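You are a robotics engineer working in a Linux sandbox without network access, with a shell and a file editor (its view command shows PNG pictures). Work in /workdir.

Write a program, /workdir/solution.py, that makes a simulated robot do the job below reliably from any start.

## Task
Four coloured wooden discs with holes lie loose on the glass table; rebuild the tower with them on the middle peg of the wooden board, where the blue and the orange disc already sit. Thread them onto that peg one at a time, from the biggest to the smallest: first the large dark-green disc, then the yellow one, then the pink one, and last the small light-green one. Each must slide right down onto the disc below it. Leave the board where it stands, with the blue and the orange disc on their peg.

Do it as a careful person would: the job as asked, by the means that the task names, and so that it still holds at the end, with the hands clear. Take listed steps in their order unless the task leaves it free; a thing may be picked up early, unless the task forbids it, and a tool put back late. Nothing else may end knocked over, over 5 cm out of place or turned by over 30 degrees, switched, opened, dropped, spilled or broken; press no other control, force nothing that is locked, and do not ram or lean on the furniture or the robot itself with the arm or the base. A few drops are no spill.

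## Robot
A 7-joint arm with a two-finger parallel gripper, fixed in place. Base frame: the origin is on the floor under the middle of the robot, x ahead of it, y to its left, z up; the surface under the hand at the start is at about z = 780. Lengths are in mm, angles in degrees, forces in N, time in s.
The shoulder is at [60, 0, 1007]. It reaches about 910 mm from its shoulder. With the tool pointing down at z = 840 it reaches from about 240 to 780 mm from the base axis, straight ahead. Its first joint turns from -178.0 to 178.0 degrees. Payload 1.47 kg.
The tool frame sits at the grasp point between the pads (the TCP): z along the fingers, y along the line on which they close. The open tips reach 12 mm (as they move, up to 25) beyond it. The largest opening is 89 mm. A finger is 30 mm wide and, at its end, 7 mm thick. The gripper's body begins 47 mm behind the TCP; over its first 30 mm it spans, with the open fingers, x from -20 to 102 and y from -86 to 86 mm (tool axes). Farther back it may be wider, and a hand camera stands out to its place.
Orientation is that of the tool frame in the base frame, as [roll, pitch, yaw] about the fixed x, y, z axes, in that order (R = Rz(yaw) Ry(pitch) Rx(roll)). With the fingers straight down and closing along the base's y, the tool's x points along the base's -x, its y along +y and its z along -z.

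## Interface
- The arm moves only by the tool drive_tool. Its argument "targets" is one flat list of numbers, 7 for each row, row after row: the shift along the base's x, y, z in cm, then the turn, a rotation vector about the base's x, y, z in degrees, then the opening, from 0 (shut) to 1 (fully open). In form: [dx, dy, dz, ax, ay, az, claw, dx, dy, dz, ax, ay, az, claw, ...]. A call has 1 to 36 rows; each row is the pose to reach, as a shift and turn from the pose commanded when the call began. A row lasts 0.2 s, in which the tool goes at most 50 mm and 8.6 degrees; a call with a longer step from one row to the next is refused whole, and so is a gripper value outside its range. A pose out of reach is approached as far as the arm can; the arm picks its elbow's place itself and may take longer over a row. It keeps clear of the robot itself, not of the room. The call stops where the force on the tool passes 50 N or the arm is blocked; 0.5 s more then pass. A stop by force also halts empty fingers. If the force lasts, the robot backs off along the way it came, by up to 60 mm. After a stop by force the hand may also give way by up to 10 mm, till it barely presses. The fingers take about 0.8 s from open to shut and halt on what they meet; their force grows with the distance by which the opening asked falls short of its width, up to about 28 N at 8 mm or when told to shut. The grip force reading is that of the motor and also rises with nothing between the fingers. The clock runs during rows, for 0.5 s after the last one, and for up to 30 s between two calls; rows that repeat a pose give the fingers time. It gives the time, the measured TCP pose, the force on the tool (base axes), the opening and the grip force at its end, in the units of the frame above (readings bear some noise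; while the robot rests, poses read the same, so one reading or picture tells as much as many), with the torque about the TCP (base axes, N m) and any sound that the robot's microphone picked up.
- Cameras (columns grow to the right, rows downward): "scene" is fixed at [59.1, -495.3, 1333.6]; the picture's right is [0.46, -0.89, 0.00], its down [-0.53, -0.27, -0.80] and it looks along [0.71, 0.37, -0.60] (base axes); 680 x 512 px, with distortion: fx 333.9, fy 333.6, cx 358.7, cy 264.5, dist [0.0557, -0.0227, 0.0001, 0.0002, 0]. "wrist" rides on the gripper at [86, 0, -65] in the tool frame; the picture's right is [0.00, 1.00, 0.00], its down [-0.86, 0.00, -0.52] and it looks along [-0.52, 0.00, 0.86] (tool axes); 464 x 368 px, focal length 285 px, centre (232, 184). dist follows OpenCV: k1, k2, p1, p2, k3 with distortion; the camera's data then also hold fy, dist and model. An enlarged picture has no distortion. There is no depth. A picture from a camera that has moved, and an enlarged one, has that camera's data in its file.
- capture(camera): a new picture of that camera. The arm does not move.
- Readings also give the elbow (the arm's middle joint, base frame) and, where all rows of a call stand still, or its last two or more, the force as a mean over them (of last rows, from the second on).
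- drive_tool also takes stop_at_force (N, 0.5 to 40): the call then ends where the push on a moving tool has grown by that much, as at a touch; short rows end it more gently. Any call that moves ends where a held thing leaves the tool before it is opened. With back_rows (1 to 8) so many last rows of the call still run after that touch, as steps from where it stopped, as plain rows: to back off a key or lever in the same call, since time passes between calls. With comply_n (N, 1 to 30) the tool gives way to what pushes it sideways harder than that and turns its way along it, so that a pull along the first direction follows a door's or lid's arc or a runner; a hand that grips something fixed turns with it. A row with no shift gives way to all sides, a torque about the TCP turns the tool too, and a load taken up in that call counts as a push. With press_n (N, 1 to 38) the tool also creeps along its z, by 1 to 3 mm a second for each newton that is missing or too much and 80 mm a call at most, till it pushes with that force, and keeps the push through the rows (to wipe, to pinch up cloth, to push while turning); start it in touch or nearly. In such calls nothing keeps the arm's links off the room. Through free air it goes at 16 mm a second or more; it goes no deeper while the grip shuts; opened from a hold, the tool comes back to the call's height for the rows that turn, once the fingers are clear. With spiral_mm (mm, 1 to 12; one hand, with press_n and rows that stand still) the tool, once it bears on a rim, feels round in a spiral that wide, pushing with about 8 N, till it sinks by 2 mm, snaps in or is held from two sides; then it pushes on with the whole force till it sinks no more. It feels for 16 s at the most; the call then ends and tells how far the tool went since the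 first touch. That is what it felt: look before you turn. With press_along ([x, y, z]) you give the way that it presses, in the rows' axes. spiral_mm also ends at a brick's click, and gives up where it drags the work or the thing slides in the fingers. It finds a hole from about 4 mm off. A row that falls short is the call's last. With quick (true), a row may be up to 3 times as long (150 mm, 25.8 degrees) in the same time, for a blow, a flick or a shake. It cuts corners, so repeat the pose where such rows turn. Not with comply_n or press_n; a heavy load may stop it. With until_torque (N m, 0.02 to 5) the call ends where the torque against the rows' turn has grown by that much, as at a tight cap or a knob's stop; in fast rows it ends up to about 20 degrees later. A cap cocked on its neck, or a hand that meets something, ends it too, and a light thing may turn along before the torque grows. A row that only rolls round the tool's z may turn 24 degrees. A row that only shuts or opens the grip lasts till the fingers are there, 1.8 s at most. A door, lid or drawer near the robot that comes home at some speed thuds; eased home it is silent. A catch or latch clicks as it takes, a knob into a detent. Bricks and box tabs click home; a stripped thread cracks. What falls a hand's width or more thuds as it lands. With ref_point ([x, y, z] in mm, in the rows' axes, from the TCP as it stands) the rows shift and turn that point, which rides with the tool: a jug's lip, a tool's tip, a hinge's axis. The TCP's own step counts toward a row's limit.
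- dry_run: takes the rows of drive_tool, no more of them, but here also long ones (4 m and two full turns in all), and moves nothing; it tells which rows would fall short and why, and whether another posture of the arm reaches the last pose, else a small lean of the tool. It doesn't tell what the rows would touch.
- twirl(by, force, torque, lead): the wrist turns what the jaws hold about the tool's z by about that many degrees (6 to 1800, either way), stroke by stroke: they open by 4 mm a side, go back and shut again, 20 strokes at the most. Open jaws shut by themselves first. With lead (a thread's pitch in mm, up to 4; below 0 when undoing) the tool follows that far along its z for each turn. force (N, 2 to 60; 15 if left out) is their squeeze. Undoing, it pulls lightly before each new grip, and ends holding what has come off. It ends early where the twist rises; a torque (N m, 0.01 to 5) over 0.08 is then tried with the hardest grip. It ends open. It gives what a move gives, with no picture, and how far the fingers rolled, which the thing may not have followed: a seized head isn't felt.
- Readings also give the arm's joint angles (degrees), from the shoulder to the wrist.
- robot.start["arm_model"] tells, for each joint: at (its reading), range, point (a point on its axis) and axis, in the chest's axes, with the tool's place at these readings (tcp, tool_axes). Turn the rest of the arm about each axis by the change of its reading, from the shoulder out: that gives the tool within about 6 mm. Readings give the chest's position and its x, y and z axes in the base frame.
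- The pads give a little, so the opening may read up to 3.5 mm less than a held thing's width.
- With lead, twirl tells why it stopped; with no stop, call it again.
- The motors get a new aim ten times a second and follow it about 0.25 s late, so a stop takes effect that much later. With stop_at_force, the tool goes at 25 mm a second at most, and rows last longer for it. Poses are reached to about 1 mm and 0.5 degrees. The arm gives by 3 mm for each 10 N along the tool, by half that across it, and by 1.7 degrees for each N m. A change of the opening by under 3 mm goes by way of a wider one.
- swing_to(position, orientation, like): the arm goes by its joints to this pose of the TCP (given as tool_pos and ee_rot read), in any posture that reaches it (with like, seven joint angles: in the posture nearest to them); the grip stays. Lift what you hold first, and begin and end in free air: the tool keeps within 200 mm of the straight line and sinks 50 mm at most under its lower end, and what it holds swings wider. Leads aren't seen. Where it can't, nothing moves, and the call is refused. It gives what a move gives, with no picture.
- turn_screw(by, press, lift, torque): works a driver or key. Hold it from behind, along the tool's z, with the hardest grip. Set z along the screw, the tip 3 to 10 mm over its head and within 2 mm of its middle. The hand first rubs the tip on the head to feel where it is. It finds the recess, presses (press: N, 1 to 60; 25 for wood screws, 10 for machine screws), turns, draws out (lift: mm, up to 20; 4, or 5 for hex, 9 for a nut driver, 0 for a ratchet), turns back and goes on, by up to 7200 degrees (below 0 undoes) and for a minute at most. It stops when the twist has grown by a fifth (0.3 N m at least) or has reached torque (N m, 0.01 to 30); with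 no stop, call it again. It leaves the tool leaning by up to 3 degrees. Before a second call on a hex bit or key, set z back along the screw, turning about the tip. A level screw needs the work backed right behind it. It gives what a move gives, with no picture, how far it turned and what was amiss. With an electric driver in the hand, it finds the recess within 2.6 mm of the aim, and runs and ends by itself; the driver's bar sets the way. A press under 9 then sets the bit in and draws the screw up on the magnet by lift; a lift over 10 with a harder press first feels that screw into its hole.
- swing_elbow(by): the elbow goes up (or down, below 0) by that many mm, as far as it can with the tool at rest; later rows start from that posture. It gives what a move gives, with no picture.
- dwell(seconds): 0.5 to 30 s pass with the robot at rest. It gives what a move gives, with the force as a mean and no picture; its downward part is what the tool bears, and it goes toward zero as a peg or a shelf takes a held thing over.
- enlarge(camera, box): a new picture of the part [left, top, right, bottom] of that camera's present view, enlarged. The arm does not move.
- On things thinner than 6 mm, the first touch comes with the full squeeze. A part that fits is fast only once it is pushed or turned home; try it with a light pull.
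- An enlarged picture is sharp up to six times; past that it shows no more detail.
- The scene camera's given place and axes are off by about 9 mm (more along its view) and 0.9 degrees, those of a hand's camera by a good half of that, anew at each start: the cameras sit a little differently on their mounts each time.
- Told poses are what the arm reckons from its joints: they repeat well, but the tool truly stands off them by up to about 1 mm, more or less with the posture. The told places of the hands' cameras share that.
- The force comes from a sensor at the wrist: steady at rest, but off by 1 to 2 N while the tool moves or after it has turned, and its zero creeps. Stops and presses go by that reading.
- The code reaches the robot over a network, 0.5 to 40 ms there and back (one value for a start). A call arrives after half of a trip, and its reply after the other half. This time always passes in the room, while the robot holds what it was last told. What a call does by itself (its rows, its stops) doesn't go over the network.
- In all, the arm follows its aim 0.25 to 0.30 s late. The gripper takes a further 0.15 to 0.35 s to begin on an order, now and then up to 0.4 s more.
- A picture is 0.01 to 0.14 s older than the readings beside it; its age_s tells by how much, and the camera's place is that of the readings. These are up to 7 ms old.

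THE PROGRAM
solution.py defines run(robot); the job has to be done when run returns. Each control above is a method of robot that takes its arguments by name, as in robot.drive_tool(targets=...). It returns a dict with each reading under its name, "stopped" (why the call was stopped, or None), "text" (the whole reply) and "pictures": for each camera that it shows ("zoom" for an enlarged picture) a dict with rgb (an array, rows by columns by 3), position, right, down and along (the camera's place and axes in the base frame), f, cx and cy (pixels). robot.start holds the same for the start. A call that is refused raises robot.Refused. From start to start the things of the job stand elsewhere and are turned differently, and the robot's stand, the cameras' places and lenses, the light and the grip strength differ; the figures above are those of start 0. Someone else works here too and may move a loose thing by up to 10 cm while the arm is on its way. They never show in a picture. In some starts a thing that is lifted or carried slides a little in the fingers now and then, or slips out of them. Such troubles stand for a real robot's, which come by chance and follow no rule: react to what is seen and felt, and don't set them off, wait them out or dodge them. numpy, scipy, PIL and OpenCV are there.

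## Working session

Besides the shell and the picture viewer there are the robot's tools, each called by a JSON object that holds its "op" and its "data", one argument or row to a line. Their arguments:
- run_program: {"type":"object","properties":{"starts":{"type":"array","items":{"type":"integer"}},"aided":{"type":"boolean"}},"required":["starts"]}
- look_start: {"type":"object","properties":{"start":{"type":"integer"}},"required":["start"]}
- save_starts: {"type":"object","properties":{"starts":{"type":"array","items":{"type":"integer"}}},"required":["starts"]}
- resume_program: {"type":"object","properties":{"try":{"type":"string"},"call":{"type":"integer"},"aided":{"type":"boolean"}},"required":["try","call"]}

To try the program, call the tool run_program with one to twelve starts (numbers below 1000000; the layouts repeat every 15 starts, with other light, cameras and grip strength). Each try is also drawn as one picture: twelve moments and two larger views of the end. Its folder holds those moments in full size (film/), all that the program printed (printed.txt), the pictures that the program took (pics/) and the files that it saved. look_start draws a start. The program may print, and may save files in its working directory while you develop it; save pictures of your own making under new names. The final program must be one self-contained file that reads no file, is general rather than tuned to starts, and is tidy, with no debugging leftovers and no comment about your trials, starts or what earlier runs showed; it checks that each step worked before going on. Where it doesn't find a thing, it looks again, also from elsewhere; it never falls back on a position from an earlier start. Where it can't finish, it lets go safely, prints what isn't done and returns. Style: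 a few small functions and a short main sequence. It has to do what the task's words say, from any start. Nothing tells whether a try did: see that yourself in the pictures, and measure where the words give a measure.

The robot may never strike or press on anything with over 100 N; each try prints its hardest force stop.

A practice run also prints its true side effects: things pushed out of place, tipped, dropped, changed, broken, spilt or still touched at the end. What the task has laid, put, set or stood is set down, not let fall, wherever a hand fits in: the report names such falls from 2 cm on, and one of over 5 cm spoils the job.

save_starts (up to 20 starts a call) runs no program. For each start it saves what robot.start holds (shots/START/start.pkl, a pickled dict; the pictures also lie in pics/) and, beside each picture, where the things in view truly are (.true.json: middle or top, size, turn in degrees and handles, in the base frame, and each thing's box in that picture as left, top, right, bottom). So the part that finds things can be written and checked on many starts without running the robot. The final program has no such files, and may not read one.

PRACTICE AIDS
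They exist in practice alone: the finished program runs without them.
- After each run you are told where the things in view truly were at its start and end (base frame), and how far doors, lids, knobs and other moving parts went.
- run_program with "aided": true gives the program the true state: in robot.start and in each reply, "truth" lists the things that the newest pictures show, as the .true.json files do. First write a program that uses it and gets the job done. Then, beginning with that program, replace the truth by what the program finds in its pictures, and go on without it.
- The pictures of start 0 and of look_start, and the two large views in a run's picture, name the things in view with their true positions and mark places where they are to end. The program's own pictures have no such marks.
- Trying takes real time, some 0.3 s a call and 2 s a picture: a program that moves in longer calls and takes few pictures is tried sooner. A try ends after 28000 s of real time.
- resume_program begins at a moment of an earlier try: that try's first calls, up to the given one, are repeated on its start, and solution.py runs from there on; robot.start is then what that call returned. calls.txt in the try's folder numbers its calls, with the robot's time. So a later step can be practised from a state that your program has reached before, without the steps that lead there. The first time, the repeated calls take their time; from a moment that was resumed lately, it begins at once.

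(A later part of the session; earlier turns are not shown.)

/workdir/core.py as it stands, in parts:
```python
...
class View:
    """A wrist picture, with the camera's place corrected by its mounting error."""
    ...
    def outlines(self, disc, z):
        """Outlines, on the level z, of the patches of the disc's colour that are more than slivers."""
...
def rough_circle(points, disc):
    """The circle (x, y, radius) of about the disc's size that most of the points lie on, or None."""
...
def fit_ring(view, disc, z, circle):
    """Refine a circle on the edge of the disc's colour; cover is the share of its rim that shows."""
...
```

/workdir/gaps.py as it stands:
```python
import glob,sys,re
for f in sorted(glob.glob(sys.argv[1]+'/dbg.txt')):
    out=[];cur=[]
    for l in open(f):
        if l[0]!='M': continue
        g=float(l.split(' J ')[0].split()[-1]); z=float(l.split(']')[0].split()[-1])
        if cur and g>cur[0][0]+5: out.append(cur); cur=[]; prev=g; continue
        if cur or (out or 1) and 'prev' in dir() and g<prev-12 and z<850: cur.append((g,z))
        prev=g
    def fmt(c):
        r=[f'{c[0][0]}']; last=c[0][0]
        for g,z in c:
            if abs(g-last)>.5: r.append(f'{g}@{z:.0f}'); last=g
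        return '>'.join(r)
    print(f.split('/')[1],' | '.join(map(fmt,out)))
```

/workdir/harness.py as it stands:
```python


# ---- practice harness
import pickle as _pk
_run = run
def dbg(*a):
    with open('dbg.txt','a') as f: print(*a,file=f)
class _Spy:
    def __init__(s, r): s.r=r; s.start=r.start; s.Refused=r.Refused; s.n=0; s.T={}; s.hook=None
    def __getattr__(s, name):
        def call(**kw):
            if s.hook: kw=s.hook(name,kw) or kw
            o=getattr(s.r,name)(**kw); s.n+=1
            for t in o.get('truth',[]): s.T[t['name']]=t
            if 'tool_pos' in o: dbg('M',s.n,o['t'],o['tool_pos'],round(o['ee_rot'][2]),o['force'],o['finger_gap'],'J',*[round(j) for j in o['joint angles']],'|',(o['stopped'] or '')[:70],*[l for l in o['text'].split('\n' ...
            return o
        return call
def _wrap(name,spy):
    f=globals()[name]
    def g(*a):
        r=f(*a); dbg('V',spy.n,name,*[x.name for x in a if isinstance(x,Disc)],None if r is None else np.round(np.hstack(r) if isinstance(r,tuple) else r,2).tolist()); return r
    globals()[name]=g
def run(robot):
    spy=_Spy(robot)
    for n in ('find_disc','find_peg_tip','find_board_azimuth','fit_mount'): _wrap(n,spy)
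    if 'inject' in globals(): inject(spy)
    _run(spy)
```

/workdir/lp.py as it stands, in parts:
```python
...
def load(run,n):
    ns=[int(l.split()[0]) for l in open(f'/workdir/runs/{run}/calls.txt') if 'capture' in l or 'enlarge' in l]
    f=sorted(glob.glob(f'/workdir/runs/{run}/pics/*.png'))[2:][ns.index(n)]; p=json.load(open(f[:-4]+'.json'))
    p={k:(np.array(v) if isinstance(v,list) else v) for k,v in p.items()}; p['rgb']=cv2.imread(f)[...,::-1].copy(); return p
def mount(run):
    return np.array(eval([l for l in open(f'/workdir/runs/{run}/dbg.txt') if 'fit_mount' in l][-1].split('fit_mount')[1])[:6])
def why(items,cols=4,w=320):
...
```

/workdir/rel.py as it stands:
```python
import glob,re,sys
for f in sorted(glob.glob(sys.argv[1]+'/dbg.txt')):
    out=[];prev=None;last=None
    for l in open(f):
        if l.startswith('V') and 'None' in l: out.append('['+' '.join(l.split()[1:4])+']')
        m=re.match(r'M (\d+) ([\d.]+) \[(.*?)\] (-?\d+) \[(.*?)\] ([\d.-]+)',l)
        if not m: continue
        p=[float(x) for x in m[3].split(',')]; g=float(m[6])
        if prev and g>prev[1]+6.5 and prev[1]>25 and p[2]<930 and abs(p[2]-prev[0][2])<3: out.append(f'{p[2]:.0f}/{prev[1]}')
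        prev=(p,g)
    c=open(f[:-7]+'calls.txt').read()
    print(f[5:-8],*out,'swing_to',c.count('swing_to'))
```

View /workdir/m.png

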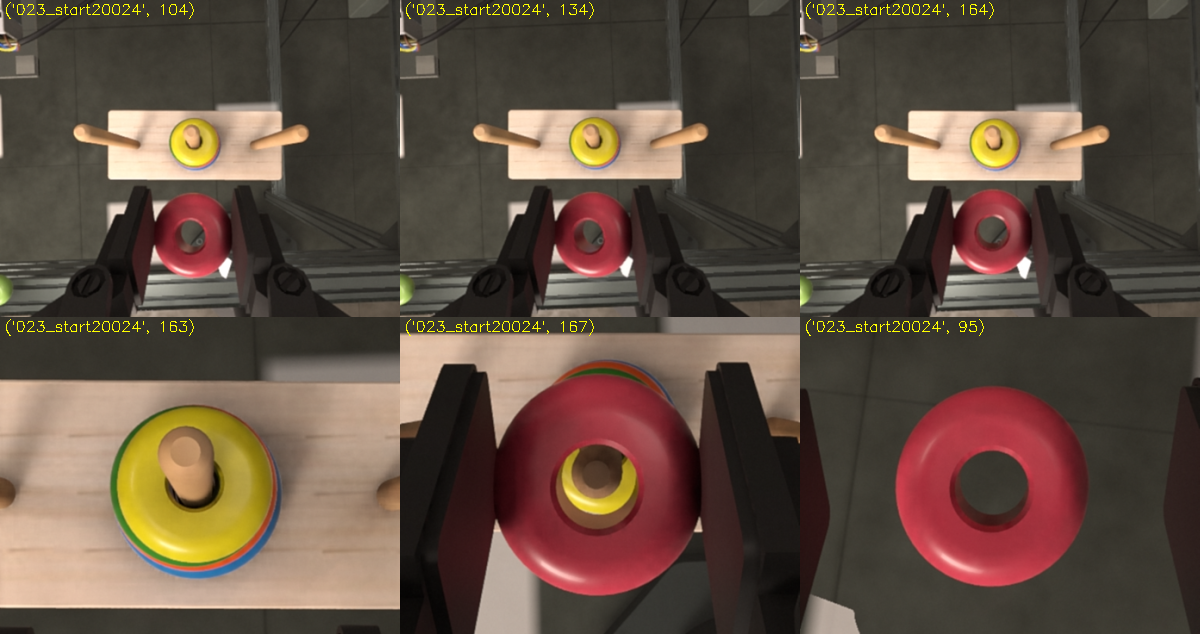

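```bash
cd /workdir && cat moved.py; python3 moved.py 'runs/02[23]_*'; python3 gaps.py 'runs/02[23]_*'; cat core.py harness.py > solution.py
```

```text
import glob,sys,numpy as np
from lay import LAY
N=['dark-green','yellow','pink','light-green']
for f in sorted(glob.glob(sys.argv[1]+'/dbg.txt')):
    s=int(f.split('start')[1].split('/')[0]); L=LAY[s%15]; o=[]
    for l in open(f):
        w=l.split()
        if w[0]=='V' and w[2]=='find_disc' and w[3] in N and w[4]!='None':
            p=np.array(eval(' '.join(w[4:]))); d=np.linalg.norm(p[:2]-L[1+N.index(w[3])])
            if d>12 and p[2]<812: o.append((w[1],w[3],round(d)))
        if 'sound' in l or 'heard' in l: o.append(l.split('|')[1].strip()[-60:]+' @'+w[1])
    if o: print(f.split('/')[1],o[:6])
022_start20020 [('3', 'pink', 16)]
023_start20022 [('3', 'dark-green', 15), ('3', 'light-green', 19)]
022_start20010 47.6 | 42.7 | 39.2 | 34.3
022_start20011 48.9>48.3@976 | 43.2 | 39.2>37.5@976 | 38.3 | 34.0
022_start20012 48.9 | 44.1 | 39.3 | 34.5
022_start20013 48.3>47.4@978 | 44.2 | 39.0>38.4@977 | 34.6
022_start20014 48.8 | 42.8 | 38.4 | 34.0
022_start20015 48.2 | 42.8 | 39.2 | 34.6
022_start20016 49.0 | 43.9 | 38.8 | 33.7
022_start20017 48.7>47.6@868 | 42.9 | 39.1>38.3@978 | 33.9>32.5@978 | 33.1
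022_start20018 48.3>47.7@977 | 44.2>43.2@978 | 39.0 | 34.6>33.6@978
022_start20019 48.0 | 42.8 | 38.0 | 33.6
022_start20020 48.8 | 44.0 | 38.1 | 33.7
022_start20021 47.7 | 44.0 | 39.2 | 34.4
023_start20010 47.6 | 42.7 | 39.2 | 34.3
023_start20011 48.9 | 43.5 | 39.2 | 34.3
023_start20013 48.0>47.4@979 | 44.2 | 39.0>38.4@891 | 34.6>33.9@978
023_start20017 48.7 | 48.4>47.6@977 | 42.9 | 39.1 | 33.9
023_start20018 48.3 | 44.2 | 39.0 | 33.6
023_start20021 47.7 | 44.0 | 39.2 | 34.4
023_start20022 48.5>47.5@977 | 43.7>42.5@977 | 39.1 | 34.3
023_start20023 48.9 | 44.0 | 39.6 | 33.6
023_start20024 47.5 | 43.9 | 39.6>37.7@977 | 39.1>36.7@978 | 38.4 | 34.1>33.1@977
```

{"op": "run_program", "data": {
  "starts": [31007,42113,53219,64325,75431,86537,97643,108749,219855,330961,442067,553173]
}}

```text
start 31007: the program ran to its end; ended at 183 s after 136 calls; force stops 0; side effects: none; picture: runs/025_start31007/film.png
truly, at the start (base frame, mm): large green disc middle [616.0, 30.0, 788.0], turned -160.0 degrees; middle peg top [521.0, 175.0, 792.0], turned -92.0 degrees; yellow disc middle [356.0, 150.0, 788.0], turned -21.0 degrees; pink disc middle [471.0, 548.0, 788.0], turned 59.0 degrees; small green disc middle [449.0, 342.0, 788.0], turned -17.0 degrees
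truly, at the end (base frame, mm): large green disc middle [522.0, 175.0, 831.0], turned 150.0 degrees; middle peg top [521.0, 175.0, 792.0], turned -92.0 degrees; yellow disc middle [522.0, 176.0, 846.0], turned 45.0 degrees; pink disc middle [523.0, 175.0, 861.0], turned 4.0 degrees; small green disc middle [522.0, 175.0, 876.0], turned -60.0 degrees; orange disc middle [522.0, 176.0, 815.0], turned -73.0 degrees; blue disc middle [521.0, 175.0, 800.0], turned -90.0 degrees; wooden peg board middle [521.0, 175.0, 852.0], turned -92.0 degrees; terminal cover middle [653.0, 417.0, 816.0], turned to -0.0 degrees (shut 0.0, open 85.0); mains cord middle [773.0, 79.0, 783.0]; red stop button middle [681.0, 523.0, 869.0], slid to 0.0 (shut 0.0, open 4.0)
truly, parts that move: terminal cover turns from 0 (shut) to 85 (open) degrees: -0 at the start, -0 to -0 on the way, -0 at the end; red stop button slides from 0 (shut) to 4 (open) mm: 0 at the start, 0 to 0 on the way, 0 at the end
The tower is rebuilt.

start 42113: the program ran to its end; ended at 176 s after 130 calls; force stops 0; side effects: none; picture: runs/025_start42113/film.png
truly, at the start (base frame, mm): large green disc middle [653.0, -53.0, 788.0], turned 159.0 degrees; middle peg top [521.0, 125.0, 792.0], turned -92.0 degrees; yellow disc middle [451.0, -134.0, 788.0], turned -69.0 degrees; pink disc middle [495.0, 455.0, 788.0], turned -109.0 degrees; small green disc middle [413.0, 371.0, 788.0], turned -108.0 degrees; orange disc middle [522.0, 126.0, 815.0], turned -73.0 degrees; blue disc middle [521.0, 125.0, 800.0], turned -90.0 degrees; wooden peg board middle [521.0, 125.0, 852.0], turned -92.0 degrees; mains cord middle [773.0, 29.0, 783.0]; terminal cover middle [653.0, 367.0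, 816.0], turned to -0.0 degrees (shut 0.0, open 85.0)
truly, at the end (base frame, mm): large green disc middle [521.0, 126.0, 831.0], turned 133.0 degrees; middle peg top [521.0, 125.0, 792.0], turned -92.0 degrees; yellow disc middle [521.0, 126.0, 846.0], turned -119.0 degrees; pink disc middle [521.0, 126.0, 861.0], turned -158.0 degrees; small green disc middle [522.0, 125.0, 876.0], turned -148.0 degrees; orange disc middle [522.0, 126.0, 815.0], turned -73.0 degrees; blue disc middle [521.0, 125.0, 800.0], turned -90.0 degrees; wooden peg board middle [521.0, 125.0, 852.0], turned -92.0 degrees; terminal cover middle [653.0, 367.0, 816.0], turned to -0.0 degrees (shut 0.0, open 85.0); mains cord middle [773.0, 29.0, 783.0]
truly, parts that move: terminal cover turns from 0 (shut) to 85 (open) degrees: -0 at the start, -0 to -0 on the way, -0 at the end; red stop button slides from 0 (shut) to 4 (open) mm: 0 at the start, 0 to 0 on the way, 0 at the end
The tower is rebuilt.

start 53219: the program ran to its end; ended at 192 s after 138 calls; force stops 0; side effects: none; picture: runs/025_start53219/film.png
truly, at the start (base frame, mm): large green disc middle [610.0, 25.0, 788.0], turned 109.0 degrees; middle peg top [471.0, 175.0, 792.0], turned -92.0 degrees; yellow disc middle [394.0, -85.0, 788.0], turned -109.0 degrees; pink disc middle [459.0, 511.0, 788.0], turned -79.0 degrees; small green disc middle [311.0, 413.0, 788.0], turned -69.0 degrees; orange disc middle [472.0, 176.0, 815.0], turned -73.0 degrees; blue disc middle [471.0, 175.0, 800.0], turned -90.0 degrees; wooden peg board middle [471.0, 175.0, 852.0], turned -92.0 degrees; mains cord middle [723.0, 79.0, 783.0]
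truly, at the end (base frame, mm): large green disc middle [472.0, 176.0, 831.0], turned 74.0 degrees; middle peg top [471.0, 175.0, 792.0], turned -92.0 degrees; yellow disc middle [471.0, 176.0, 846.0], turned 172.0 degrees; pink disc middle [471.0, 175.0, 861.0], turned -88.0 degrees; small green disc middle [471.0, 175.0, 876.0], turned -93.0 degrees; orange disc middle [472.0, 176.0, 815.0], turned -73.0 degrees; blue disc middle [471.0, 175.0, 800.0], turned -90.0 degrees; wooden peg board middle [471.0, 175.0, 852.0], turned -92.0 degrees; terminal cover middle [603.0, 417.0, 816.0], turned to -0.0 degrees (shut 0.0, open 85.0); mains cord middle [723.0, 79.0, 783.0]; red stop button middle [631.0, 523.0, 869.0], slid to 0.0 (shut 0.0, open 4.0)
truly, parts that move: terminal cover turns from 0 (shut) to 85 (open) degrees: -0 at the start, -0 to -0 on the way, -0 at the end; red stop button slides from 0 (shut) to 4 (open) mm: 0 at the start, 0 to 0 on the way, 0 at the end; servo flange turns from 0 (shut) to 360 (open) degrees: 0 at the start, 0 to 0 on the way, 0 at the end
The tower is rebuilt.

start 64325: the program ran to its end; ended at 277 s after 179 calls; force stops 0; side effects: none; picture: runs/025_start64325/film.png
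truly, at the start (base frame, mm): large green disc middle [634.0, 69.0, 788.0], turned 157.0 degrees; middle peg top [521.0, 125.0, 792.0], turned -92.0 degrees; yellow disc middle [392.0, -65.0, 788.0], turned 163.0 degrees; pink disc middle [500.0, 539.0, 788.0], turned -92.0 degrees; small green disc middle [465.0, 356.0, 788.0], turned 15.0 degrees; orange disc middle [522.0, 126.0, 815.0], turned -73.0 degrees; blue disc middle [521.0, 125.0, 800.0], turned -90.0 degrees; wooden peg board middle [521.0, 125.0, 852.0], turned -92.0 degrees; mains cord middle [773.0, 29.0, 783.0]
truly, at the end (base frame, mm): large green disc middle [522.0, 126.0, 831.0], turned 50.0 degrees; middle peg top [521.0, 125.0, 792.0], turned -92.0 degrees; yellow disc middle [520.0, 125.0, 846.0], turned 76.0 degrees; pink disc middle [521.0, 126.0, 861.0], turned -143.0 degrees; small green disc middle [522.0, 125.0, 876.0], turned -29.0 degrees; orange disc middle [522.0, 126.0, 815.0], turned -73.0 degrees; blue disc middle [521.0, 125.0, 800.0], turned -90.0 degrees; wooden peg board middle [521.0, 125.0, 852.0], turned -92.0 degrees; terminal cover middle [653.0, 367.0, 816.0], turned to -0.0 degrees (shut 0.0, open 85.0); mains cord middle [773.0, 29.0, 783.0]
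truly, parts that move: terminal cover turns from 0 (shut) to 85 (open) degrees: -0 at the start, -0 to -0 on the way, -0 at the end; red stop button slides from 0 (shut) to 4 (open) mm: 0 at the start, 0 to 0 on the way, 0 at the end
Trying again: it found no way there; nothing moved
Trying again: the yellow disc does not sit well in the fingers
The tower is rebuilt.

start 75431: the program ran to its end; ended at 183 s after 138 calls; force stops 0; side effects: none; picture: runs/025_start75431/film.png
truly, at the start (base frame, mm): large green disc middle [724.0, -73.0, 788.0], turned -139.0 degrees; middle peg top [521.0, 175.0, 792.0], turned -92.0 degrees; yellow disc middle [373.0, -84.0, 788.0], turned 80.0 degrees; pink disc middle [514.0, 475.0, 788.0], turned -139.0 degrees; small green disc middle [433.0, 426.0, 788.0], turned -102.0 degrees; orange disc middle [522.0, 176.0, 815.0], turned -73.0 degrees; blue disc middle [521.0, 175.0, 800.0], turned -90.0 degrees; wooden peg board middle [521.0, 175.0, 852.0], turned -92.0 degrees
truly, at the end (base frame, mm): large green disc middle [522.0, 176.0, 831.0], turned -136.0 degrees; middle peg top [521.0, 175.0, 792.0], turned -92.0 degrees; yellow disc middle [522.0, 175.0, 846.0], turned -7.0 degrees; pink disc middle [521.0, 175.0, 861.0], turned -158.0 degrees; small green disc middle [521.0, 176.0, 876.0], turned -154.0 degrees; orange disc middle [522.0, 176.0, 815.0], turned -73.0 degrees; blue disc middle [521.0, 175.0, 800.0], turned -90.0 degrees; wooden peg board middle [521.0, 175.0, 852.0], turned -92.0 degrees; terminal cover middle [653.0, 417.0, 816.0], turned to -0.0 degrees (shut 0.0, open 85.0); mains cord middle [773.0, 79.0, 783.0]; red stop button middle [681.0, 523.0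, 869.0], slid to 0.0 (shut 0.0, open 4.0)
truly, parts that move: terminal cover turns from 0 (shut) to 85 (open) degrees: -0 at the start, -0 to -0 on the way, -0 at the end; red stop button slides from 0 (shut) to 4 (open) mm: 0 at the start, 0 to 0 on the way, 0 at the end
The tower is rebuilt.

start 86537: the program ran to its end; ended at 187 s after 136 calls; force stops 0; side effects: none; picture: runs/025_start86537/film.png
truly, at the start (base frame, mm): large green disc middle [616.0, 30.0, 788.0], turned -160.0 degrees; middle peg top [521.0, 175.0, 792.0], turned -92.0 degrees; yellow disc middle [356.0, 150.0, 788.0], turned -21.0 degrees; pink disc middle [471.0, 548.0, 788.0], turned 59.0 degrees; small green disc middle [449.0, 342.0, 788.0], turned -17.0 degrees; orange disc middle [522.0, 176.0, 815.0], turned -73.0 degrees; blue disc middle [521.0, 175.0, 800.0], turned -90.0 degrees; wooden peg board middle [521.0, 175.0, 852.0], turned -92.0 degrees
truly, at the end (base frame, mm): large green disc middle [522.0, 176.0, 831.0], turned 150.0 degrees; middle peg top [521.0, 175.0, 792.0], turned -92.0 degrees; yellow disc middle [521.0, 176.0, 846.0], turned 47.0 degrees; pink disc middle [522.0, 176.0, 861.0], turned 4.0 degrees; small green disc middle [521.0, 175.0, 876.0], turned -60.0 degrees; orange disc middle [522.0, 176.0, 815.0], turned -73.0 degrees; blue disc middle [521.0, 175.0, 800.0], turned -90.0 degrees; wooden peg board middle [521.0, 175.0, 852.0], turned -92.0 degrees; terminal cover middle [653.0, 417.0, 816.0], turned to -0.0 degrees (shut 0.0, open 85.0); mains cord middle [773.0, 79.0, 783.0]; red stop button middle [680.0, 523.0, 869.0], slid to 0.0 (shut 0.0, open 4.0)
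truly, parts that move: terminal cover turns from 0 (shut) to 85 (open) degrees: -0 at the start, -0 to -0 on the way, -0 at the end; red stop button slides from 0 (shut) to 4 (open) mm: 0 at the start, 0 to 0 on the way, 0 at the end
The tower is rebuilt.

start 97643: the program ran to its end; ended at 179 s after 130 calls; force stops 0; side effects: none; picture: runs/025_start97643/film.png
truly, at the start (base frame, mm): large green disc middle [653.0, -53.0, 788.0], turned 159.0 degrees; middle peg top [521.0, 125.0, 792.0], turned -92.0 degrees; yellow disc middle [451.0, -134.0, 788.0], turned -69.0 degrees; pink disc middle [495.0, 455.0, 788.0], turned -109.0 degrees; small green disc middle [413.0, 371.0, 788.0], turned -108.0 degrees; orange disc middle [522.0, 126.0, 815.0], turned -73.0 degrees; blue disc middle [521.0, 125.0, 800.0], turned -90.0 degrees; wooden peg board middle [521.0, 125.0, 852.0], turned -92.0 degrees; mains cord middle [773.0, 29.0, 783.0]
truly, at the end (base frame, mm): large green disc middle [521.0, 125.0, 831.0], turned 140.0 degrees; middle peg top [521.0, 125.0, 792.0], turned -92.0 degrees; yellow disc middle [521.0, 125.0, 846.0], turned -118.0 degrees; pink disc middle [523.0, 126.0, 861.0], turned -158.0 degrees; small green disc middle [522.0, 126.0, 876.0], turned -140.0 degrees; orange disc middle [522.0, 126.0, 815.0], turned -73.0 degrees; blue disc middle [521.0, 125.0, 800.0], turned -90.0 degrees; wooden peg board middle [521.0, 125.0, 852.0], turned -92.0 degrees; terminal cover middle [653.0, 367.0, 816.0], turned to -0.0 degrees (shut 0.0, open 85.0); mains cord middle [773.0, 29.0, 783.0]; red stop button middle [681.0, 473.0, 869.0], slid to 0.0 (shut 0.0, open 4.0)
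truly, parts that move: terminal cover turns from 0 (shut) to 85 (open) degrees: -0 at the start, -0 to -0 on the way, -0 at the end; red stop button slides from 0 (shut) to 4 (open) mm: 0 at the start, 0 to 0 on the way, 0 at the end; servo flange turns from 0 (shut) to 360 (open) degrees: 0 at the start, 0 to 0 on the way, 0 at the end
The tower is rebuilt.

start 108749: the program ran to its end; ended at 192 s after 141 calls; force stops 0; side effects: none; picture: runs/025_start108749/film.png
truly, at the start (base frame, mm): large green disc middle [610.0, 25.0, 788.0], turned 109.0 degrees; middle peg top [471.0, 175.0, 792.0], turned -92.0 degrees; yellow disc middle [394.0, -85.0, 788.0], turned -109.0 degrees; pink disc middle [459.0, 511.0, 788.0], turned -79.0 degrees; small green disc middle [311.0, 413.0, 788.0], turned -69.0 degrees; orange disc middle [472.0, 176.0, 815.0], turned -73.0 degrees; blue disc middle [471.0, 175.0, 800.0], turned -90.0 degrees; wooden peg board middle [471.0, 175.0, 852.0], turned -92.0 degrees; terminal cover middle [603.0, 417.0, 816.0], turned to -0.0 degrees (shut 0.0, open 85.0); red stop button middle [630.0, 523.0, 869.0], slid to 0.0 (shut 0.0, open 4.0); power unit middle [673.0, 464.0, 818.0], turned -90.0 degrees; black capacitor middle [735.0, 508.0, 863.0], turned -90.0 degrees
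truly, at the end (base frame, mm): large green disc middle [472.0, 176.0, 831.0], turned 74.0 degrees; middle peg top [471.0, 175.0, 792.0], turned -92.0 degrees; yellow disc middle [471.0, 176.0, 846.0], turned 173.0 degrees; pink disc middle [471.0, 176.0, 861.0], turned -79.0 degrees; small green disc middle [472.0, 176.0, 876.0], turned -92.0 degrees; orange disc middle [472.0, 176.0, 815.0], turned -73.0 degrees; blue disc middle [471.0, 175.0, 800.0], turned -90.0 degrees; wooden peg board middle [471.0, 175.0, 852.0], turned -92.0 degrees; terminal cover middle [603.0, 417.0, 816.0], turned to -0.0 degrees (shut 0.0, open 85.0); mains cord middle [723.0, 79.0, 783.0]; red stop button middle [630.0, 523.0, 869.0], slid to 0.0 (shut 0.0, open 4.0)
truly, parts that move: terminal cover turns from 0 (shut) to 85 (open) degrees: -0 at the start, -0 to -0 on the way, -0 at the end; red stop button slides from 0 (shut) to 4 (open) mm: 0 at the start, 0 to 0 on the way, 0 at the end
The tower is rebuilt.

start 219855: the program ran to its end; ended at 191 s after 136 calls; force stops 0; side effects: none; picture: runs/025_start219855/film.png
truly, at the start (base frame, mm): large green disc middle [632.0, -117.0, 788.0], turned -147.0 degrees; middle peg top [521.0, 125.0, 792.0], turned -92.0 degrees; yellow disc middle [348.0, 40.0, 788.0], turned 32.0 degrees; pink disc middle [507.0, 522.0, 788.0], turned -157.0 degrees; small green disc middle [478.0, 399.0, 788.0], turned 42.0 degrees; orange disc middle [522.0, 126.0, 815.0], turned -73.0 degrees; blue disc middle [521.0, 125.0, 800.0], turned -90.0 degrees; wooden peg board middle [521.0, 125.0, 852.0], turned -92.0 degrees; mains cord middle [773.0, 29.0, 783.0]; terminal cover middle [653.0, 367.0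, 816.0], turned to -0.0 degrees (shut 0.0, open 85.0)
truly, at the end (base frame, mm): large green disc middle [522.0, 125.0, 831.0], turned -137.0 degrees; middle peg top [521.0, 125.0, 792.0], turned -92.0 degrees; yellow disc middle [521.0, 125.0, 846.0], turned 133.0 degrees; pink disc middle [522.0, 125.0, 861.0], turned 152.0 degrees; small green disc middle [522.0, 125.0, 876.0], turned -4.0 degrees; orange disc middle [522.0, 126.0, 815.0], turned -73.0 degrees; blue disc middle [521.0, 125.0, 800.0], turned -90.0 degrees; wooden peg board middle [521.0, 125.0, 852.0], turned -92.0 degrees; terminal cover middle [653.0, 367.0, 816.0], turned to -0.0 degrees (shut 0.0, open 85.0); mains cord middle [773.0, 29.0, 783.0]; red stop button middle [681.0, 473.0, 869.0], slid to 0.0 (shut 0.0, open 4.0)
truly, parts that move: terminal cover turns from 0 (shut) to 85 (open) degrees: -0 at the start, -0 to -0 on the way, -0 at the end; red stop button slides from 0 (shut) to 4 (open) mm: 0 at the start, 0 to 0 on the way, 0 at the end; servo flange turns from 0 (shut) to 360 (open) degrees: 0 at the start, 0 to 0 on the way, 0 at the end
The tower is rebuilt.

start 330961: the program ran to its end; ended at 185 s after 144 calls; force stops 0; side effects: none; picture: runs/025_start330961/film.png
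truly, at the start (base frame, mm): large green disc middle [689.0, -178.0, 788.0], turned 161.0 degrees; middle peg top [571.0, 75.0, 792.0], turned -92.0 degrees; yellow disc middle [494.0, -144.0, 788.0], turned 15.0 degrees; pink disc middle [567.0, 436.0, 788.0], turned -165.0 degrees; small green disc middle [399.0, 296.0, 788.0], turned 131.0 degrees; terminal cover middle [703.0, 317.0, 816.0], turned to -0.0 degrees (shut 0.0, open 85.0); orange disc middle [572.0, 76.0, 815.0], turned -73.0 degrees; red stop button middle [731.0, 423.0, 869.0], slid to 0.0 (shut 0.0, open 4.0); blue disc middle [571.0, 75.0, 800.0], turned -90.0 degrees; wooden peg board middle [571.0, 75.0, 852.0], turned -92.0 degrees
truly, at the end (base frame, mm): large green disc middle [572.0, 75.0, 831.0], turned 175.0 degrees; middle peg top [571.0, 76.0, 792.0], turned -92.0 degrees; yellow disc middle [571.0, 77.0, 846.0], turned -18.0 degrees; pink disc middle [572.0, 76.0, 861.0], turned 152.0 degrees; small green disc middle [572.0, 77.0, 876.0], turned 132.0 degrees; orange disc middle [572.0, 76.0, 815.0], turned -73.0 degrees; blue disc middle [571.0, 75.0, 800.0], turned -90.0 degrees; wooden peg board middle [571.0, 76.0, 852.0], turned -92.0 degrees; terminal cover middle [703.0, 317.0, 816.0], turned to -0.0 degrees (shut 0.0, open 85.0); mains cord middle [823.0, -21.0, 783.0]
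truly, parts that move: terminal cover turns from 0 (shut) to 85 (open) degrees: -0 at the start, -0 to -0 on the way, -0 at the end; red stop button slides from 0 (shut) to 4 (open) mm: 0 at the start, 0 to 0 on the way, 0 at the end
The tower is rebuilt.

start 442067: the program ran to its end; ended at 191 s after 139 calls; force stops 0; side effects: none; picture: runs/025_start442067/film.png
truly, at the start (base frame, mm): large green disc middle [616.0, 30.0, 788.0], turned -160.0 degrees; middle peg top [521.0, 175.0, 792.0], turned -92.0 degrees; yellow disc middle [356.0, 150.0, 788.0], turned -21.0 degrees; pink disc middle [471.0, 548.0, 788.0], turned 59.0 degrees; small green disc middle [449.0, 342.0, 788.0], turned -17.0 degrees; orange disc middle [522.0, 176.0, 815.0], turned -73.0 degrees; blue disc middle [521.0, 175.0, 800.0], turned -90.0 degrees; wooden peg board middle [521.0, 175.0, 852.0], turned -92.0 degrees
truly, at the end (base frame, mm): large green disc middle [522.0, 176.0, 831.0], turned 150.0 degrees; middle peg top [521.0, 175.0, 792.0], turned -92.0 degrees; yellow disc middle [521.0, 175.0, 846.0], turned 47.0 degrees; pink disc middle [521.0, 174.0, 861.0], turned 5.0 degrees; small green disc middle [522.0, 176.0, 876.0], turned -61.0 degrees; orange disc middle [522.0, 176.0, 815.0], turned -73.0 degrees; blue disc middle [521.0, 175.0, 800.0], turned -90.0 degrees; wooden peg board middle [521.0, 175.0, 852.0], turned -92.0 degrees; terminal cover middle [653.0, 417.0, 816.0], turned to -0.0 degrees (shut 0.0, open 85.0); mains cord middle [773.0, 79.0, 783.0]; red stop button middle [681.0, 523.0, 869.0], slid to 0.0 (shut 0.0, open 4.0)
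truly, parts that move: terminal cover turns from 0 (shut) to 85 (open) degrees: -0 at the start, -0 to -0 on the way, -0 at the end; red stop button slides from 0 (shut) to 4 (open) mm: 0 at the start, 0 to 0 on the way, 0 at the end
The tower is rebuilt.

start 553173: the program ran to its end; ended at 191 s after 137 calls; force stops 0; side effects: none; picture: runs/025_start553173/film.png
truly, at the start (base frame, mm): large green disc middle [658.0, 5.0, 788.0], turned 130.0 degrees; middle peg top [471.0, 175.0, 792.0], turned -92.0 degrees; yellow disc middle [327.0, -32.0, 788.0], turned -154.0 degrees; pink disc middle [423.0, 562.0, 788.0], turned -26.0 degrees; small green disc middle [371.0, 418.0, 788.0], turned 176.0 degrees; orange disc middle [472.0, 176.0, 815.0], turned -73.0 degrees; blue disc middle [471.0, 175.0, 800.0], turned -90.0 degrees; wooden peg board middle [471.0, 175.0, 852.0], turned -92.0 degrees
truly, at the end (base frame, mm): large green disc middle [472.0, 175.0, 831.0], turned 101.0 degrees; middle peg top [472.0, 175.0, 792.0], turned -92.0 degrees; yellow disc middle [472.0, 176.0, 846.0], turned 103.0 degrees; pink disc middle [472.0, 174.0, 861.0], turned -85.0 degrees; small green disc middle [472.0, 176.0, 876.0], turned 121.0 degrees; orange disc middle [472.0, 176.0, 815.0], turned -73.0 degrees; blue disc middle [471.0, 175.0, 800.0], turned -90.0 degrees; wooden peg board middle [472.0, 175.0, 852.0], turned -92.0 degrees; terminal cover middle [603.0, 417.0, 816.0], turned to -0.0 degrees (shut 0.0, open 85.0); mains cord middle [723.0, 79.0, 783.0]; red stop button middle [631.0, 523.0, 869.0], slid to 0.0 (shut 0.0, open 4.0)
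truly, parts that move: terminal cover turns from 0 (shut) to 85 (open) degrees: -0 at the start, -0 to -0 on the way, -0 at the end; red stop button slides from 0 (shut) to 4 (open) mm: 0 at the start, 0 to 0 on the way, 0 at the end
The tower is rebuilt.
```

```bash
cd /workdir && python3 rel.py 'runs/025_*' | sed 's/\[[0-9]* find_disc \(pink\|light-green\)\] //g'; python3 moved.py 'runs/025_*'; awk '$2>=21 && $2<=92' runs/025_start64325/dbg.txt | sed 's/\(\] -\?[0-9]*\) \[[^]]*\]/\1/' | cut -c1-110
```

```text
025_start108749 852/47.6 866/44.0 882/38.4 898/34.3 swing_to 0
025_start219855 851/47.6 867/42.8 882/39.2 897/34.4 swing_to 0
025_start31007 850/48.7 865/43.1 882/39.1 898/34.4 swing_to 0
025_start330961 851/48.6 868/42.9 882/39.0 898/33.3 swing_to 0
025_start42113 [2 find_disc yellow] 852/47.5 868/43.9 886/39.1 899/34.3 swing_to 0
025_start442067 851/48.8 867/43.2 883/39.1 898/34.5 swing_to 0
025_start53219 851/47.6 868/43.9 883/39.3 898/34.5 swing_to 0
025_start553173 852/47.7 872/41.9 881/39.0 898/34.6 swing_to 0
025_start64325 851/48.3 [60 find_disc yellow] [80 find_disc yellow] 811/41.9 [91 find_disc yellow] 866/43.2 882/38.7 898/34.6 swing_to 1
025_start75431 851/47.5 867/44.0 883/39.2 898/34.5 swing_to 0
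025_start86537 851/49.0 867/43.2 883/39.2 898/34.6 swing_to 0
025_start97643 [3 find_disc yellow] 850/48.3 866/44.0 882/39.2 897/33.5 swing_to 0
025_start31007 [('83', 'pink', 12)]
025_start330961 [('3', 'dark-green', 16), ('3', 'yellow', 12), ('3', 'pink', 17), ('3', 'light-green', 17)]
025_start42113 [('50', 'pink', 12)]
M 21 33.5 [469.4, 125.9, 978.2] 0 89.0 J 46 -28 -26 149 -43 34 52 | 
V 22 find_disc orange [521.34, 126.32, 815.97]
V 22 find_peg_tip orange [520.73, 125.8, 925.2]
V 23 find_board_azimuth -2.12
M 24 34.7 [469.6, 125.8, 978.3] 0 89.0 J 34 -26 -14 150 -34 30 45 | 
M 25 38.2 [625.6, 64.1, 977.8] 81 65.9 J 112 -49 -99 102 -12 58 -72 | 
V 26 find_disc dark-green [633.24, 68.97, 785.54]
V 27 find_disc dark-green [633.42, 69.1, 788.32]
M 28 39.9 [633.7, 65.4, 977.6] 105 65.9 J 127 -58 -103 79 -17 82 -88 | 
V 29 find_disc dark-green [633.31, 69.13, 785.79]
V 30 find_disc dark-green [633.5, 69.19, 788.49]
M 31 40.7 [635.1, 66.6, 969.1] 105 65.9 J 127 -59 -103 80 -17 81 -88 | 
M 32 46.9 [634.4, 65.3, 830.9] 104 65.9 J 128 -67 -111 88 -24 68 -92 | 
V 33 find_disc dark-green [633.35, 68.78, 788.6]
M 34 48.5 [633.9, 65.4, 812.4] 104 65.9 J 128 -68 -113 88 -23 66 -94 | 
M 35 50.6 [634.3, 65.1, 804.6] 104 65.9 J 128 -69 -114 88 -24 65 -94 | stopped in row 7: the force on the tool
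M 36 51.4 [634.4, 66.3, 807.9] 104 65.9 J 129 -68 -114 88 -24 66 -94 | 
M 37 53.5 [634.4, 66.3, 807.7] 104 48.3 J 129 -68 -114 88 -24 66 -94 | 
M 38 55.4 [633.8, 66.5, 978.5] 104 48.3 J 128 -57 -104 79 -16 82 -88 | 
M 39 56.9 [634.3, 65.7, 978.9] 104 48.3 J 148 -35 -146 79 18 82 -109 | 
M 40 61.1 [468.7, 127.3, 977.5] -2 48.3 J 139 50 -120 148 53 40 -15 | 
V 41 find_disc orange [521.09, 126.55, 815.66]
V 41 find_peg_tip orange [520.59, 126.04, 925.2]
V 42 find_board_azimuth -2.07
V 43 find_disc dark-green [466.61, 128.13, 953.55]
M 44 62.7 [518.9, 125.9, 964.5] -2 48.3 J 130 40 -108 146 61 21 -21 | 
V 45 find_disc dark-green [520.11, 126.34, 944.55]
M 46 66.9 [519.5, 125.5, 930.4] -2 48.3 J 127 34 -100 147 65 12 -24 | 
M 47 70.4 [519.3, 125.8, 857.9] -2 48.3 J 82 12 -50 149 57 -16 -22 | 
M 48 72.4 [520.1, 126.0, 850.8] -2 48.3 J 77 13 -45 150 53 -17 -18 | stopped in row 7: the force on the tool c
M 49 74.0 [520.1, 126.0, 850.8] -2 60.2 J 77 13 -45 150 53 -17 -18 | 
M 50 75.8 [519.5, 126.1, 978.3] -2 60.2 J 130 43 -110 145 61 25 -22 | 
M 51 76.7 [468.1, 127.6, 978.4] -2 60.2 J 139 50 -120 148 53 39 -15 | 
V 52 find_disc dark-green [521.5, 126.45, 828.72]
M 53 78.2 [468.2, 127.7, 978.0] -2 60.2 J 168 31 -146 152 10 26 16 | 
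M 54 81.8 [385.3, -73.2, 977.8] 85 61.1 J 133 14 -169 133 34 86 -133 | 
M 55 86.1 [614.6, -202.0, 1167.9] -20 61.1 J 84 16 -113 106 26 43 -17 | 
M 56 86.9 [614.4, -202.1, 1167.7] -20 61.1 J 84 16 -113 106 26 43 -17 | 
M 57 87.7 [614.4, -202.1, 1167.7] -20 61.1 J 84 16 -113 106 26 43 -17 | 
M 58 88.7 [615.2, -201.4, 1167.2] -20 61.1 J 92 12 -118 106 19 41 -13 | 
M 59 92.0 [467.8, 127.0, 978.2] -2 61.1 J 141 47 -122 148 49 37 -12 | 
V 60 find_disc yellow None
M 61 93.5 [467.9, 127.3, 978.2] -2 61.1 J 169 30 -148 152 8 26 18 | 
M 62 97.0 [385.6, -72.9, 978.3] 86 61.1 J 133 14 -169 133 35 85 -134 | 
M 63 101.4 [614.5, -201.2, 1167.1] -20 61.1 J 85 16 -113 106 26 43 -17 | 
M 64 104.6 [520.1, -167.1, 1206.6] -20 61.1 J -25 -24 4 118 3 47 -2 | 
M 65 108.7 [385.5, -73.8, 978.8] 85 61.1 J 18 -21 -48 134 21 77 -119 | 
V 66 find_disc yellow [391.03, -64.41, 787.6]
V 67 find_disc yellow [391.32, -64.48, 788.65]
M 68 109.6 [391.0, -68.2, 968.6] 86 61.1 J 18 -20 -48 135 22 75 -120 | 
M 69 115.8 [391.3, -68.3, 831.3] 85 61.1 J 22 5 -54 142 43 64 -147 | 
V 70 find_disc yellow [391.34, -64.95, 788.46]
M 71 117.4 [391.2, -68.9, 812.8] 85 61.1 J 21 10 -53 141 47 65 -152 | 
M 72 119.3 [391.4, -68.8, 805.5] 85 61.1 J 20 11 -52 141 49 64 -153 | stopped in row 7: the force on the tool 
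M 73 120.0 [390.8, -68.3, 808.2] 86 61.1 J 20 11 -52 141 48 65 -153 | 
M 74 121.7 [391.0, -68.4, 808.4] 86 42.9 J 20 11 -52 141 48 65 -153 | 
M 75 123.7 [390.2, -68.8, 978.4] 86 42.9 J 17 -20 -47 134 22 77 -120 | 
M 76 124.7 [390.3, -68.9, 978.2] 86 42.9 J 8 -18 -39 134 25 78 -123 | 
M 77 128.3 [468.5, 128.3, 978.4] -2 42.9 J -21 -34 43 151 22 28 7 | 
V 78 find_disc dark-green [521.53, 126.15, 828.67]
V 78 find_peg_tip dark-green [520.6, 125.63, 925.2]
V 79 find_board_azimuth -2.13
V 80 find_disc yellow None
M 81 129.2 [468.5, 128.5, 978.6] -2 42.9 J -21 -34 43 151 22 28 8 | 
M 82 130.3 [468.6, 128.3, 978.4] -2 42.9 J -6 -29 27 151 1 26 22 | 
M 83 133.9 [391.1, -68.9, 978.4] 85 42.2 J 40 -36 -64 135 6 72 -104 | 
M 84 140.4 [391.0, -68.5, 828.9] 85 41.9 J 63 -31 -95 145 6 50 -118 | 
M 85 147.3 [390.7, -68.5, 811.0] 86 41.9 J 67 -32 -100 145 4 47 -119 | stopped in row 32: the force on the too
M 86 148.7 [390.7, -68.5, 811.0] 86 56.0 J 67 -32 -100 145 4 47 -119 | 
M 87 150.6 [390.7, -68.9, 979.0] 86 56.0 J 40 -36 -65 134 6 73 -105 | 
M 88 151.8 [390.7, -68.8, 978.7] 86 62.1 J 40 -36 -65 134 6 73 -105 | 
M 89 153.4 [390.9, -68.9, 978.0] 86 62.1 J -11 -14 -21 133 29 81 -127 | 
M 90 156.9 [468.8, 127.4, 978.3] -2 62.1 J -31 -40 52 150 37 31 -3 | 
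V 91 find_disc yellow None
M 92 158.4 [468.5, 127.3, 978.7] -2 62.1 J -1 -28 22 152 -4 25 26 | 
```

```bash
cd /workdir && python3 - <<'E'
from lp import *
why([('025_start64325',80,2,958),('025_start64325',79,2,958),('025_start64325',43,1,956),('025_start64325',45,1,942)],cols=4,w=360)
E
awk '$2>=84 && $2<=102' runs/025_start42113/dbg.txt | sed 's/ J .* |/ |/' | cut -c1-120
```

```text
025_start64325 80 [467.7 131.2 958. ] 1.094 0.36 False [59.68, 0.73, 0.44]
025_start64325 79 [467.5 128.9 958. ] 1.024 0.72 True [59.71, 0.71, 0.52]
025_start64325 43 [467.6 128.2 956. ] 0.98 0.53 True [115.57, 0.53, 0.32]
025_start64325 45 [519.5 126.3 942. ] 1.02 0.83 True [115.12, 0.58, 0.33]
M 84 118.4 [494.9, 451.8, 813.2] 46 [0.0, -0.1, 0.0] 56.9 | 
M 85 120.4 [494.5, 452.9, 806.7] 46 [0.7, 0.6, 2.7] 57.1 | 
M 86 121.1 [493.1, 452.3, 807.0] 47 [0.2, 0.1, -0.1] 56.9 | 
M 87 121.8 [494.5, 451.5, 811.4] 46 [0.0, 0.0, -0.3] 56.9 | 
M 88 123.7 [494.7, 451.7, 811.9] 46 [0.1, 0.0, 0.0] 39.1 | 
M 89 125.6 [495.0, 451.7, 978.0] 46 [0.1, 0.2, 0.1] 39.1 | 
M 90 126.5 [494.7, 452.1, 978.3] 46 [-0.1, 0.1, -0.2] 39.1 | 
M 91 129.3 [470.0, 127.8, 977.9] -2 [0.1, -0.1, 0.1] 39.1 | 
V 92 find_disc yellow [521.75, 126.35, 849.97]
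V 92 find_peg_tip yellow [523.09, 125.45, 925.16]
V 93 find_board_azimuth -2.29
V 94 find_disc pink [471.36, 128.6, 956.73]
M 95 130.8 [519.5, 125.2, 961.0] -2 [0.1, 0.3, 0.2] 39.1 | 
V 96 find_disc pink [523.72, 125.99, 937.82]
M 97 134.2 [518.8, 124.7, 933.6] -2 [0.2, 0.1, 0.1] 39.1 | 
M 98 136.5 [518.7, 124.8, 891.3] -2 [0.1, 0.0, -0.2] 39.1 | 
M 99 138.4 [518.7, 124.4, 885.6] -2 [0.1, -0.3, 0.8] 39.1 | stopped in row 7: the force on the tool changed by as much a
M 100 139.5 [518.7, 124.5, 885.7] -3 [0.1, -0.1, 0.0] 51.1 | 
M 101 140.8 [518.5, 124.9, 977.4] -3 [0.1, 0.1, -0.5] 51.1 | 
M 102 141.8 [471.3, 126.7, 978.7] -2 [0.1, -0.5, -0.1] 51.1 | 
```

View /workdir/m.png

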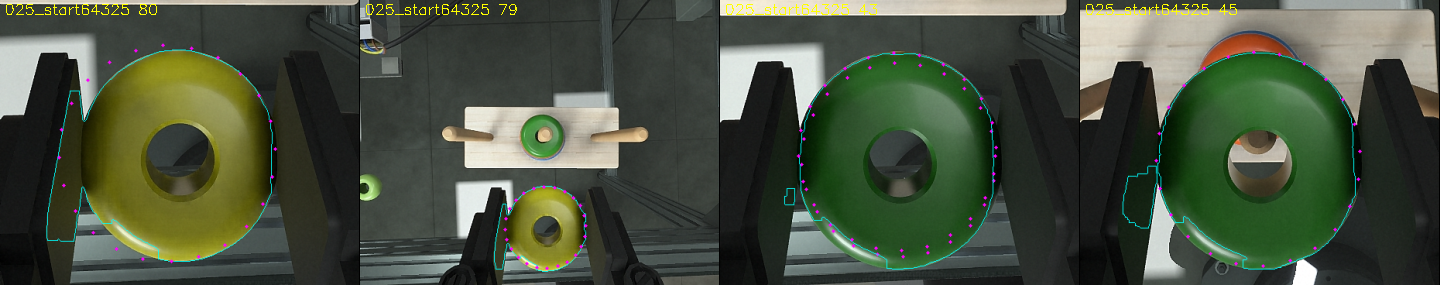

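```bash
cd /workdir && cat reg.py; cat > held.py <<'E'
import glob,re,sys,numpy as np,importlib
from lp import *
import core as C
from multiprocessing import Pool
N={d.name:d for d in C.LOOSE}
def items(pat):
    out=[]
    for f in sorted(glob.glob(f'runs/{pat}/dbg.txt')):
        run=f.split('/')[1]; pos=None; k=0
        for l in open(f):
            w=l.split()
            m=re.match(r'M (\d+) ([\d.]+) \[(.*?)\] (-?\d+) \[(.*?)\] ([\d.-]+)',l)
            if m: pos=np.array(eval('['+m[3]+']')); gap=float(m[6])
            elif w[2]=='find_board_azimuth': k=0
            elif w[2]=='find_disc' and w[3] in N and abs(gap-N[w[3]].diameter)<3 and (w[4]=='None' or eval(' '.join(w[4:]))[2]>920):
                out.append((run,int(w[1]),w[3],pos,k)); k+=1
    return out
def one(it):
    run,n,name,pos,k=it; d=N[name]; v=C.View(load(run,n),mount(run)); z=pos[2]-20.5
    rings=[C.fit_ring(v,d,z,c) for c in [C.rough_circle(o,d) for o in v.outlines(d,z)] if c] if not hasattr(C,'find_rings') else C.find_rings(v,d,z)
    r=max(rings,key=lambda r:r.cover); c=v.eye+(r.centre-v.eye)/r.scale
    return [*(c-pos),r.cover]
if __name__=='__main__':
    for pat in sys.argv[1:]:
        I=items(pat); R=np.array(Pool(8).map(one,I))
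        for name in N:
            for first in (1,0):
                s=np.array([i[2]==name and (i[4]==0)==first for i in I]); r=R[s]
                print(pat,name[:5],'first' if first else 'later',len(r),r[:,:3].mean(0).round(1),r[:,:3].std(0).round(2),'cover',np.sort(r[:,3])[:4].round(2),np.median(r[:,3]).round(2))
E
export OMP_NUM_THREADS=1; nproc; python3 held.py '022_*' '02[35]_*'
```

```text
from core import *
import glob,json,sys,collections,lp
from multiprocessing import Pool
cv2.setNumThreads(1); D={d.name:d for d in [ORANGE]+LOOSE}; K=float(sys.argv[1])
def one(r):
    r=r.split('/')[1]; out=[]; m=lp.mount(r); cal=True; rng=np.random.default_rng(1); tip=None
    for l in open(f'runs/{r}/dbg.txt'):
        w=l.split()
        if w[0]=='M': gap=float(l.split(' J ')[0].split()[-1]); continue
        if w[0]!='V': continue
        if w[2]=='fit_mount': cal=False; tip=np.array(eval(l.split('fit_mount')[1])[6:])
        if w[2]!='find_disc' or cal: continue
        p=lp.load(r,int(w[1])); d=D[w[3]]; old=eval(' '.join(w[4:]))
        if p['f']<330: continue
        if K:
            g=np.exp(K*rng.uniform(-.06,.06,3)+K*rng.uniform(-.35,.2)); im=cv2.GaussianBlur(p['rgb']*g,(0,0),rng.uniform(.1,1.0)); p['rgb']=(im+rng.normal(0,rng.uniform(0,4),im.shape)).clip(0,255).astype(np.uint8)
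        v=View(p,m); seat=tip[2]+THICK*list(D).index(d.name)
        ontower=apart(v.on_level(np.array([232,184.]),seat),tip)<15 and v.eye[2]>1075
        z=seat if ontower or old is None else old[2]
        e=find_disc(v,d,z); k='tower' if ontower else 'held' if z>900 else 'table'
        if e is None and r=='008_start164' and d==LOOSE[3]: continue
        if e is None: out.append(('bad',(r,w[1],d.name,k,old))); continue
        cov=max(g.cover for g in [fit_ring(v,d,z,c) for c in [rough_circle(o,d) for o in v.outlines(d,z)] if c] if is_disc(v,d,g))
        out.append(((k,d.name),[apart(e,np.array(old if old else e)),e[2]-z,cov]))
        if abs(e[2]-z)>8: out.append(('bad',(r,w[1],d.name,k,(e[2]-z).round())))
    return out
S=collections.defaultdict(list)
for o in Pool(2).map(one,sum([sorted(glob.glob(f'runs/{a}_*')) for a in sys.argv[2:]],[])):
    for k,v in o: S[k].append(v)
B=S.pop('bad',[]); print(len(B),'bad')
for b in B[:12]: print(*b)
for k in sorted(S): a=np.array(S[k]); print(*k,len(a),f'dxy<{a[:,0].max():.1f} z {a[:,1].min():.1f}..{a[:,1].max():.1f} cover>{a[:,2].min():.2f}')
1
022_* dark- first 12 [  1.6  -0.5 -20.6] [0.9  0.53 0.79] cover [0.71 0.72 0.72 0.74] 0.76
022_* dark- later 14 [  1.6  -0.5 -20.7] [0.97 0.53 0.65] cover [0.71 0.76 0.78 0.79] 0.81
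022_* yello first 12 [  2.1  -0.5 -20.6] [1.13 0.55 0.28] cover [0.72 0.72 0.74 0.78] 0.81
022_* yello later 13 [  2.1  -0.5 -20.4] [1.21 0.53 0.34] cover [0.67 0.67 0.68 0.69] 0.74
022_* pink first 12 [  2.9  -0.5 -20.8] [0.98 0.63 0.42] cover [0.76 0.76 0.78 0.78] 0.78
022_* pink later 12 [  2.5  -0.5 -21.5] [0.94 0.56 0.35] cover [0.76 0.78 0.78 0.78] 0.79
022_* light first 12 [  2.8  -0.7 -21.5] [0.76 0.62 0.48] cover [0.74 0.74 0.74 0.75] 0.76
022_* light later 15 [  2.7  -0.6 -22.2] [0.79 0.57 0.48] cover [0.76 0.76 0.76 0.76] 0.78
02[35]_* dark- first 21 [  0.5  -0.2 -19.5] [1.21 0.89 2.39] cover [0.53 0.53 0.56 0.58] 0.75
02[35]_* dark- later 27 [  3.3  -0.3 -19.9] [1.12 0.73 0.58] cover [0.72 0.76 0.76 0.78] 0.79
02[35]_* yello first 22 [  1.3   0.1 -18.1] [0.93 1.   1.93] cover [0.36 0.69 0.69 0.71] 0.75
02[35]_* yello later 22 [  3.7  -0.2 -20.3] [0.94 0.83 0.79] cover [0.69 0.72 0.72 0.72] 0.76
02[35]_* pink first 21 [  1.7  -0.2 -19.1] [0.64 0.69 0.82] cover [0.72 0.74 0.74 0.74] 0.78
02[35]_* pink later 22 [  4.   -0.3 -21.1] [0.79 0.72 0.68] cover [0.74 0.78 0.78 0.78] 0.81
02[35]_* light first 21 [  1.6  -0.2 -19.8] [0.71 0.77 0.52] cover [0.72 0.72 0.72 0.74] 0.76
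02[35]_* light later 23 [  3.8  -0.3 -21.4] [0.97 0.75 0.5 ] cover [0.74 0.74 0.76 0.76] 0.78
```

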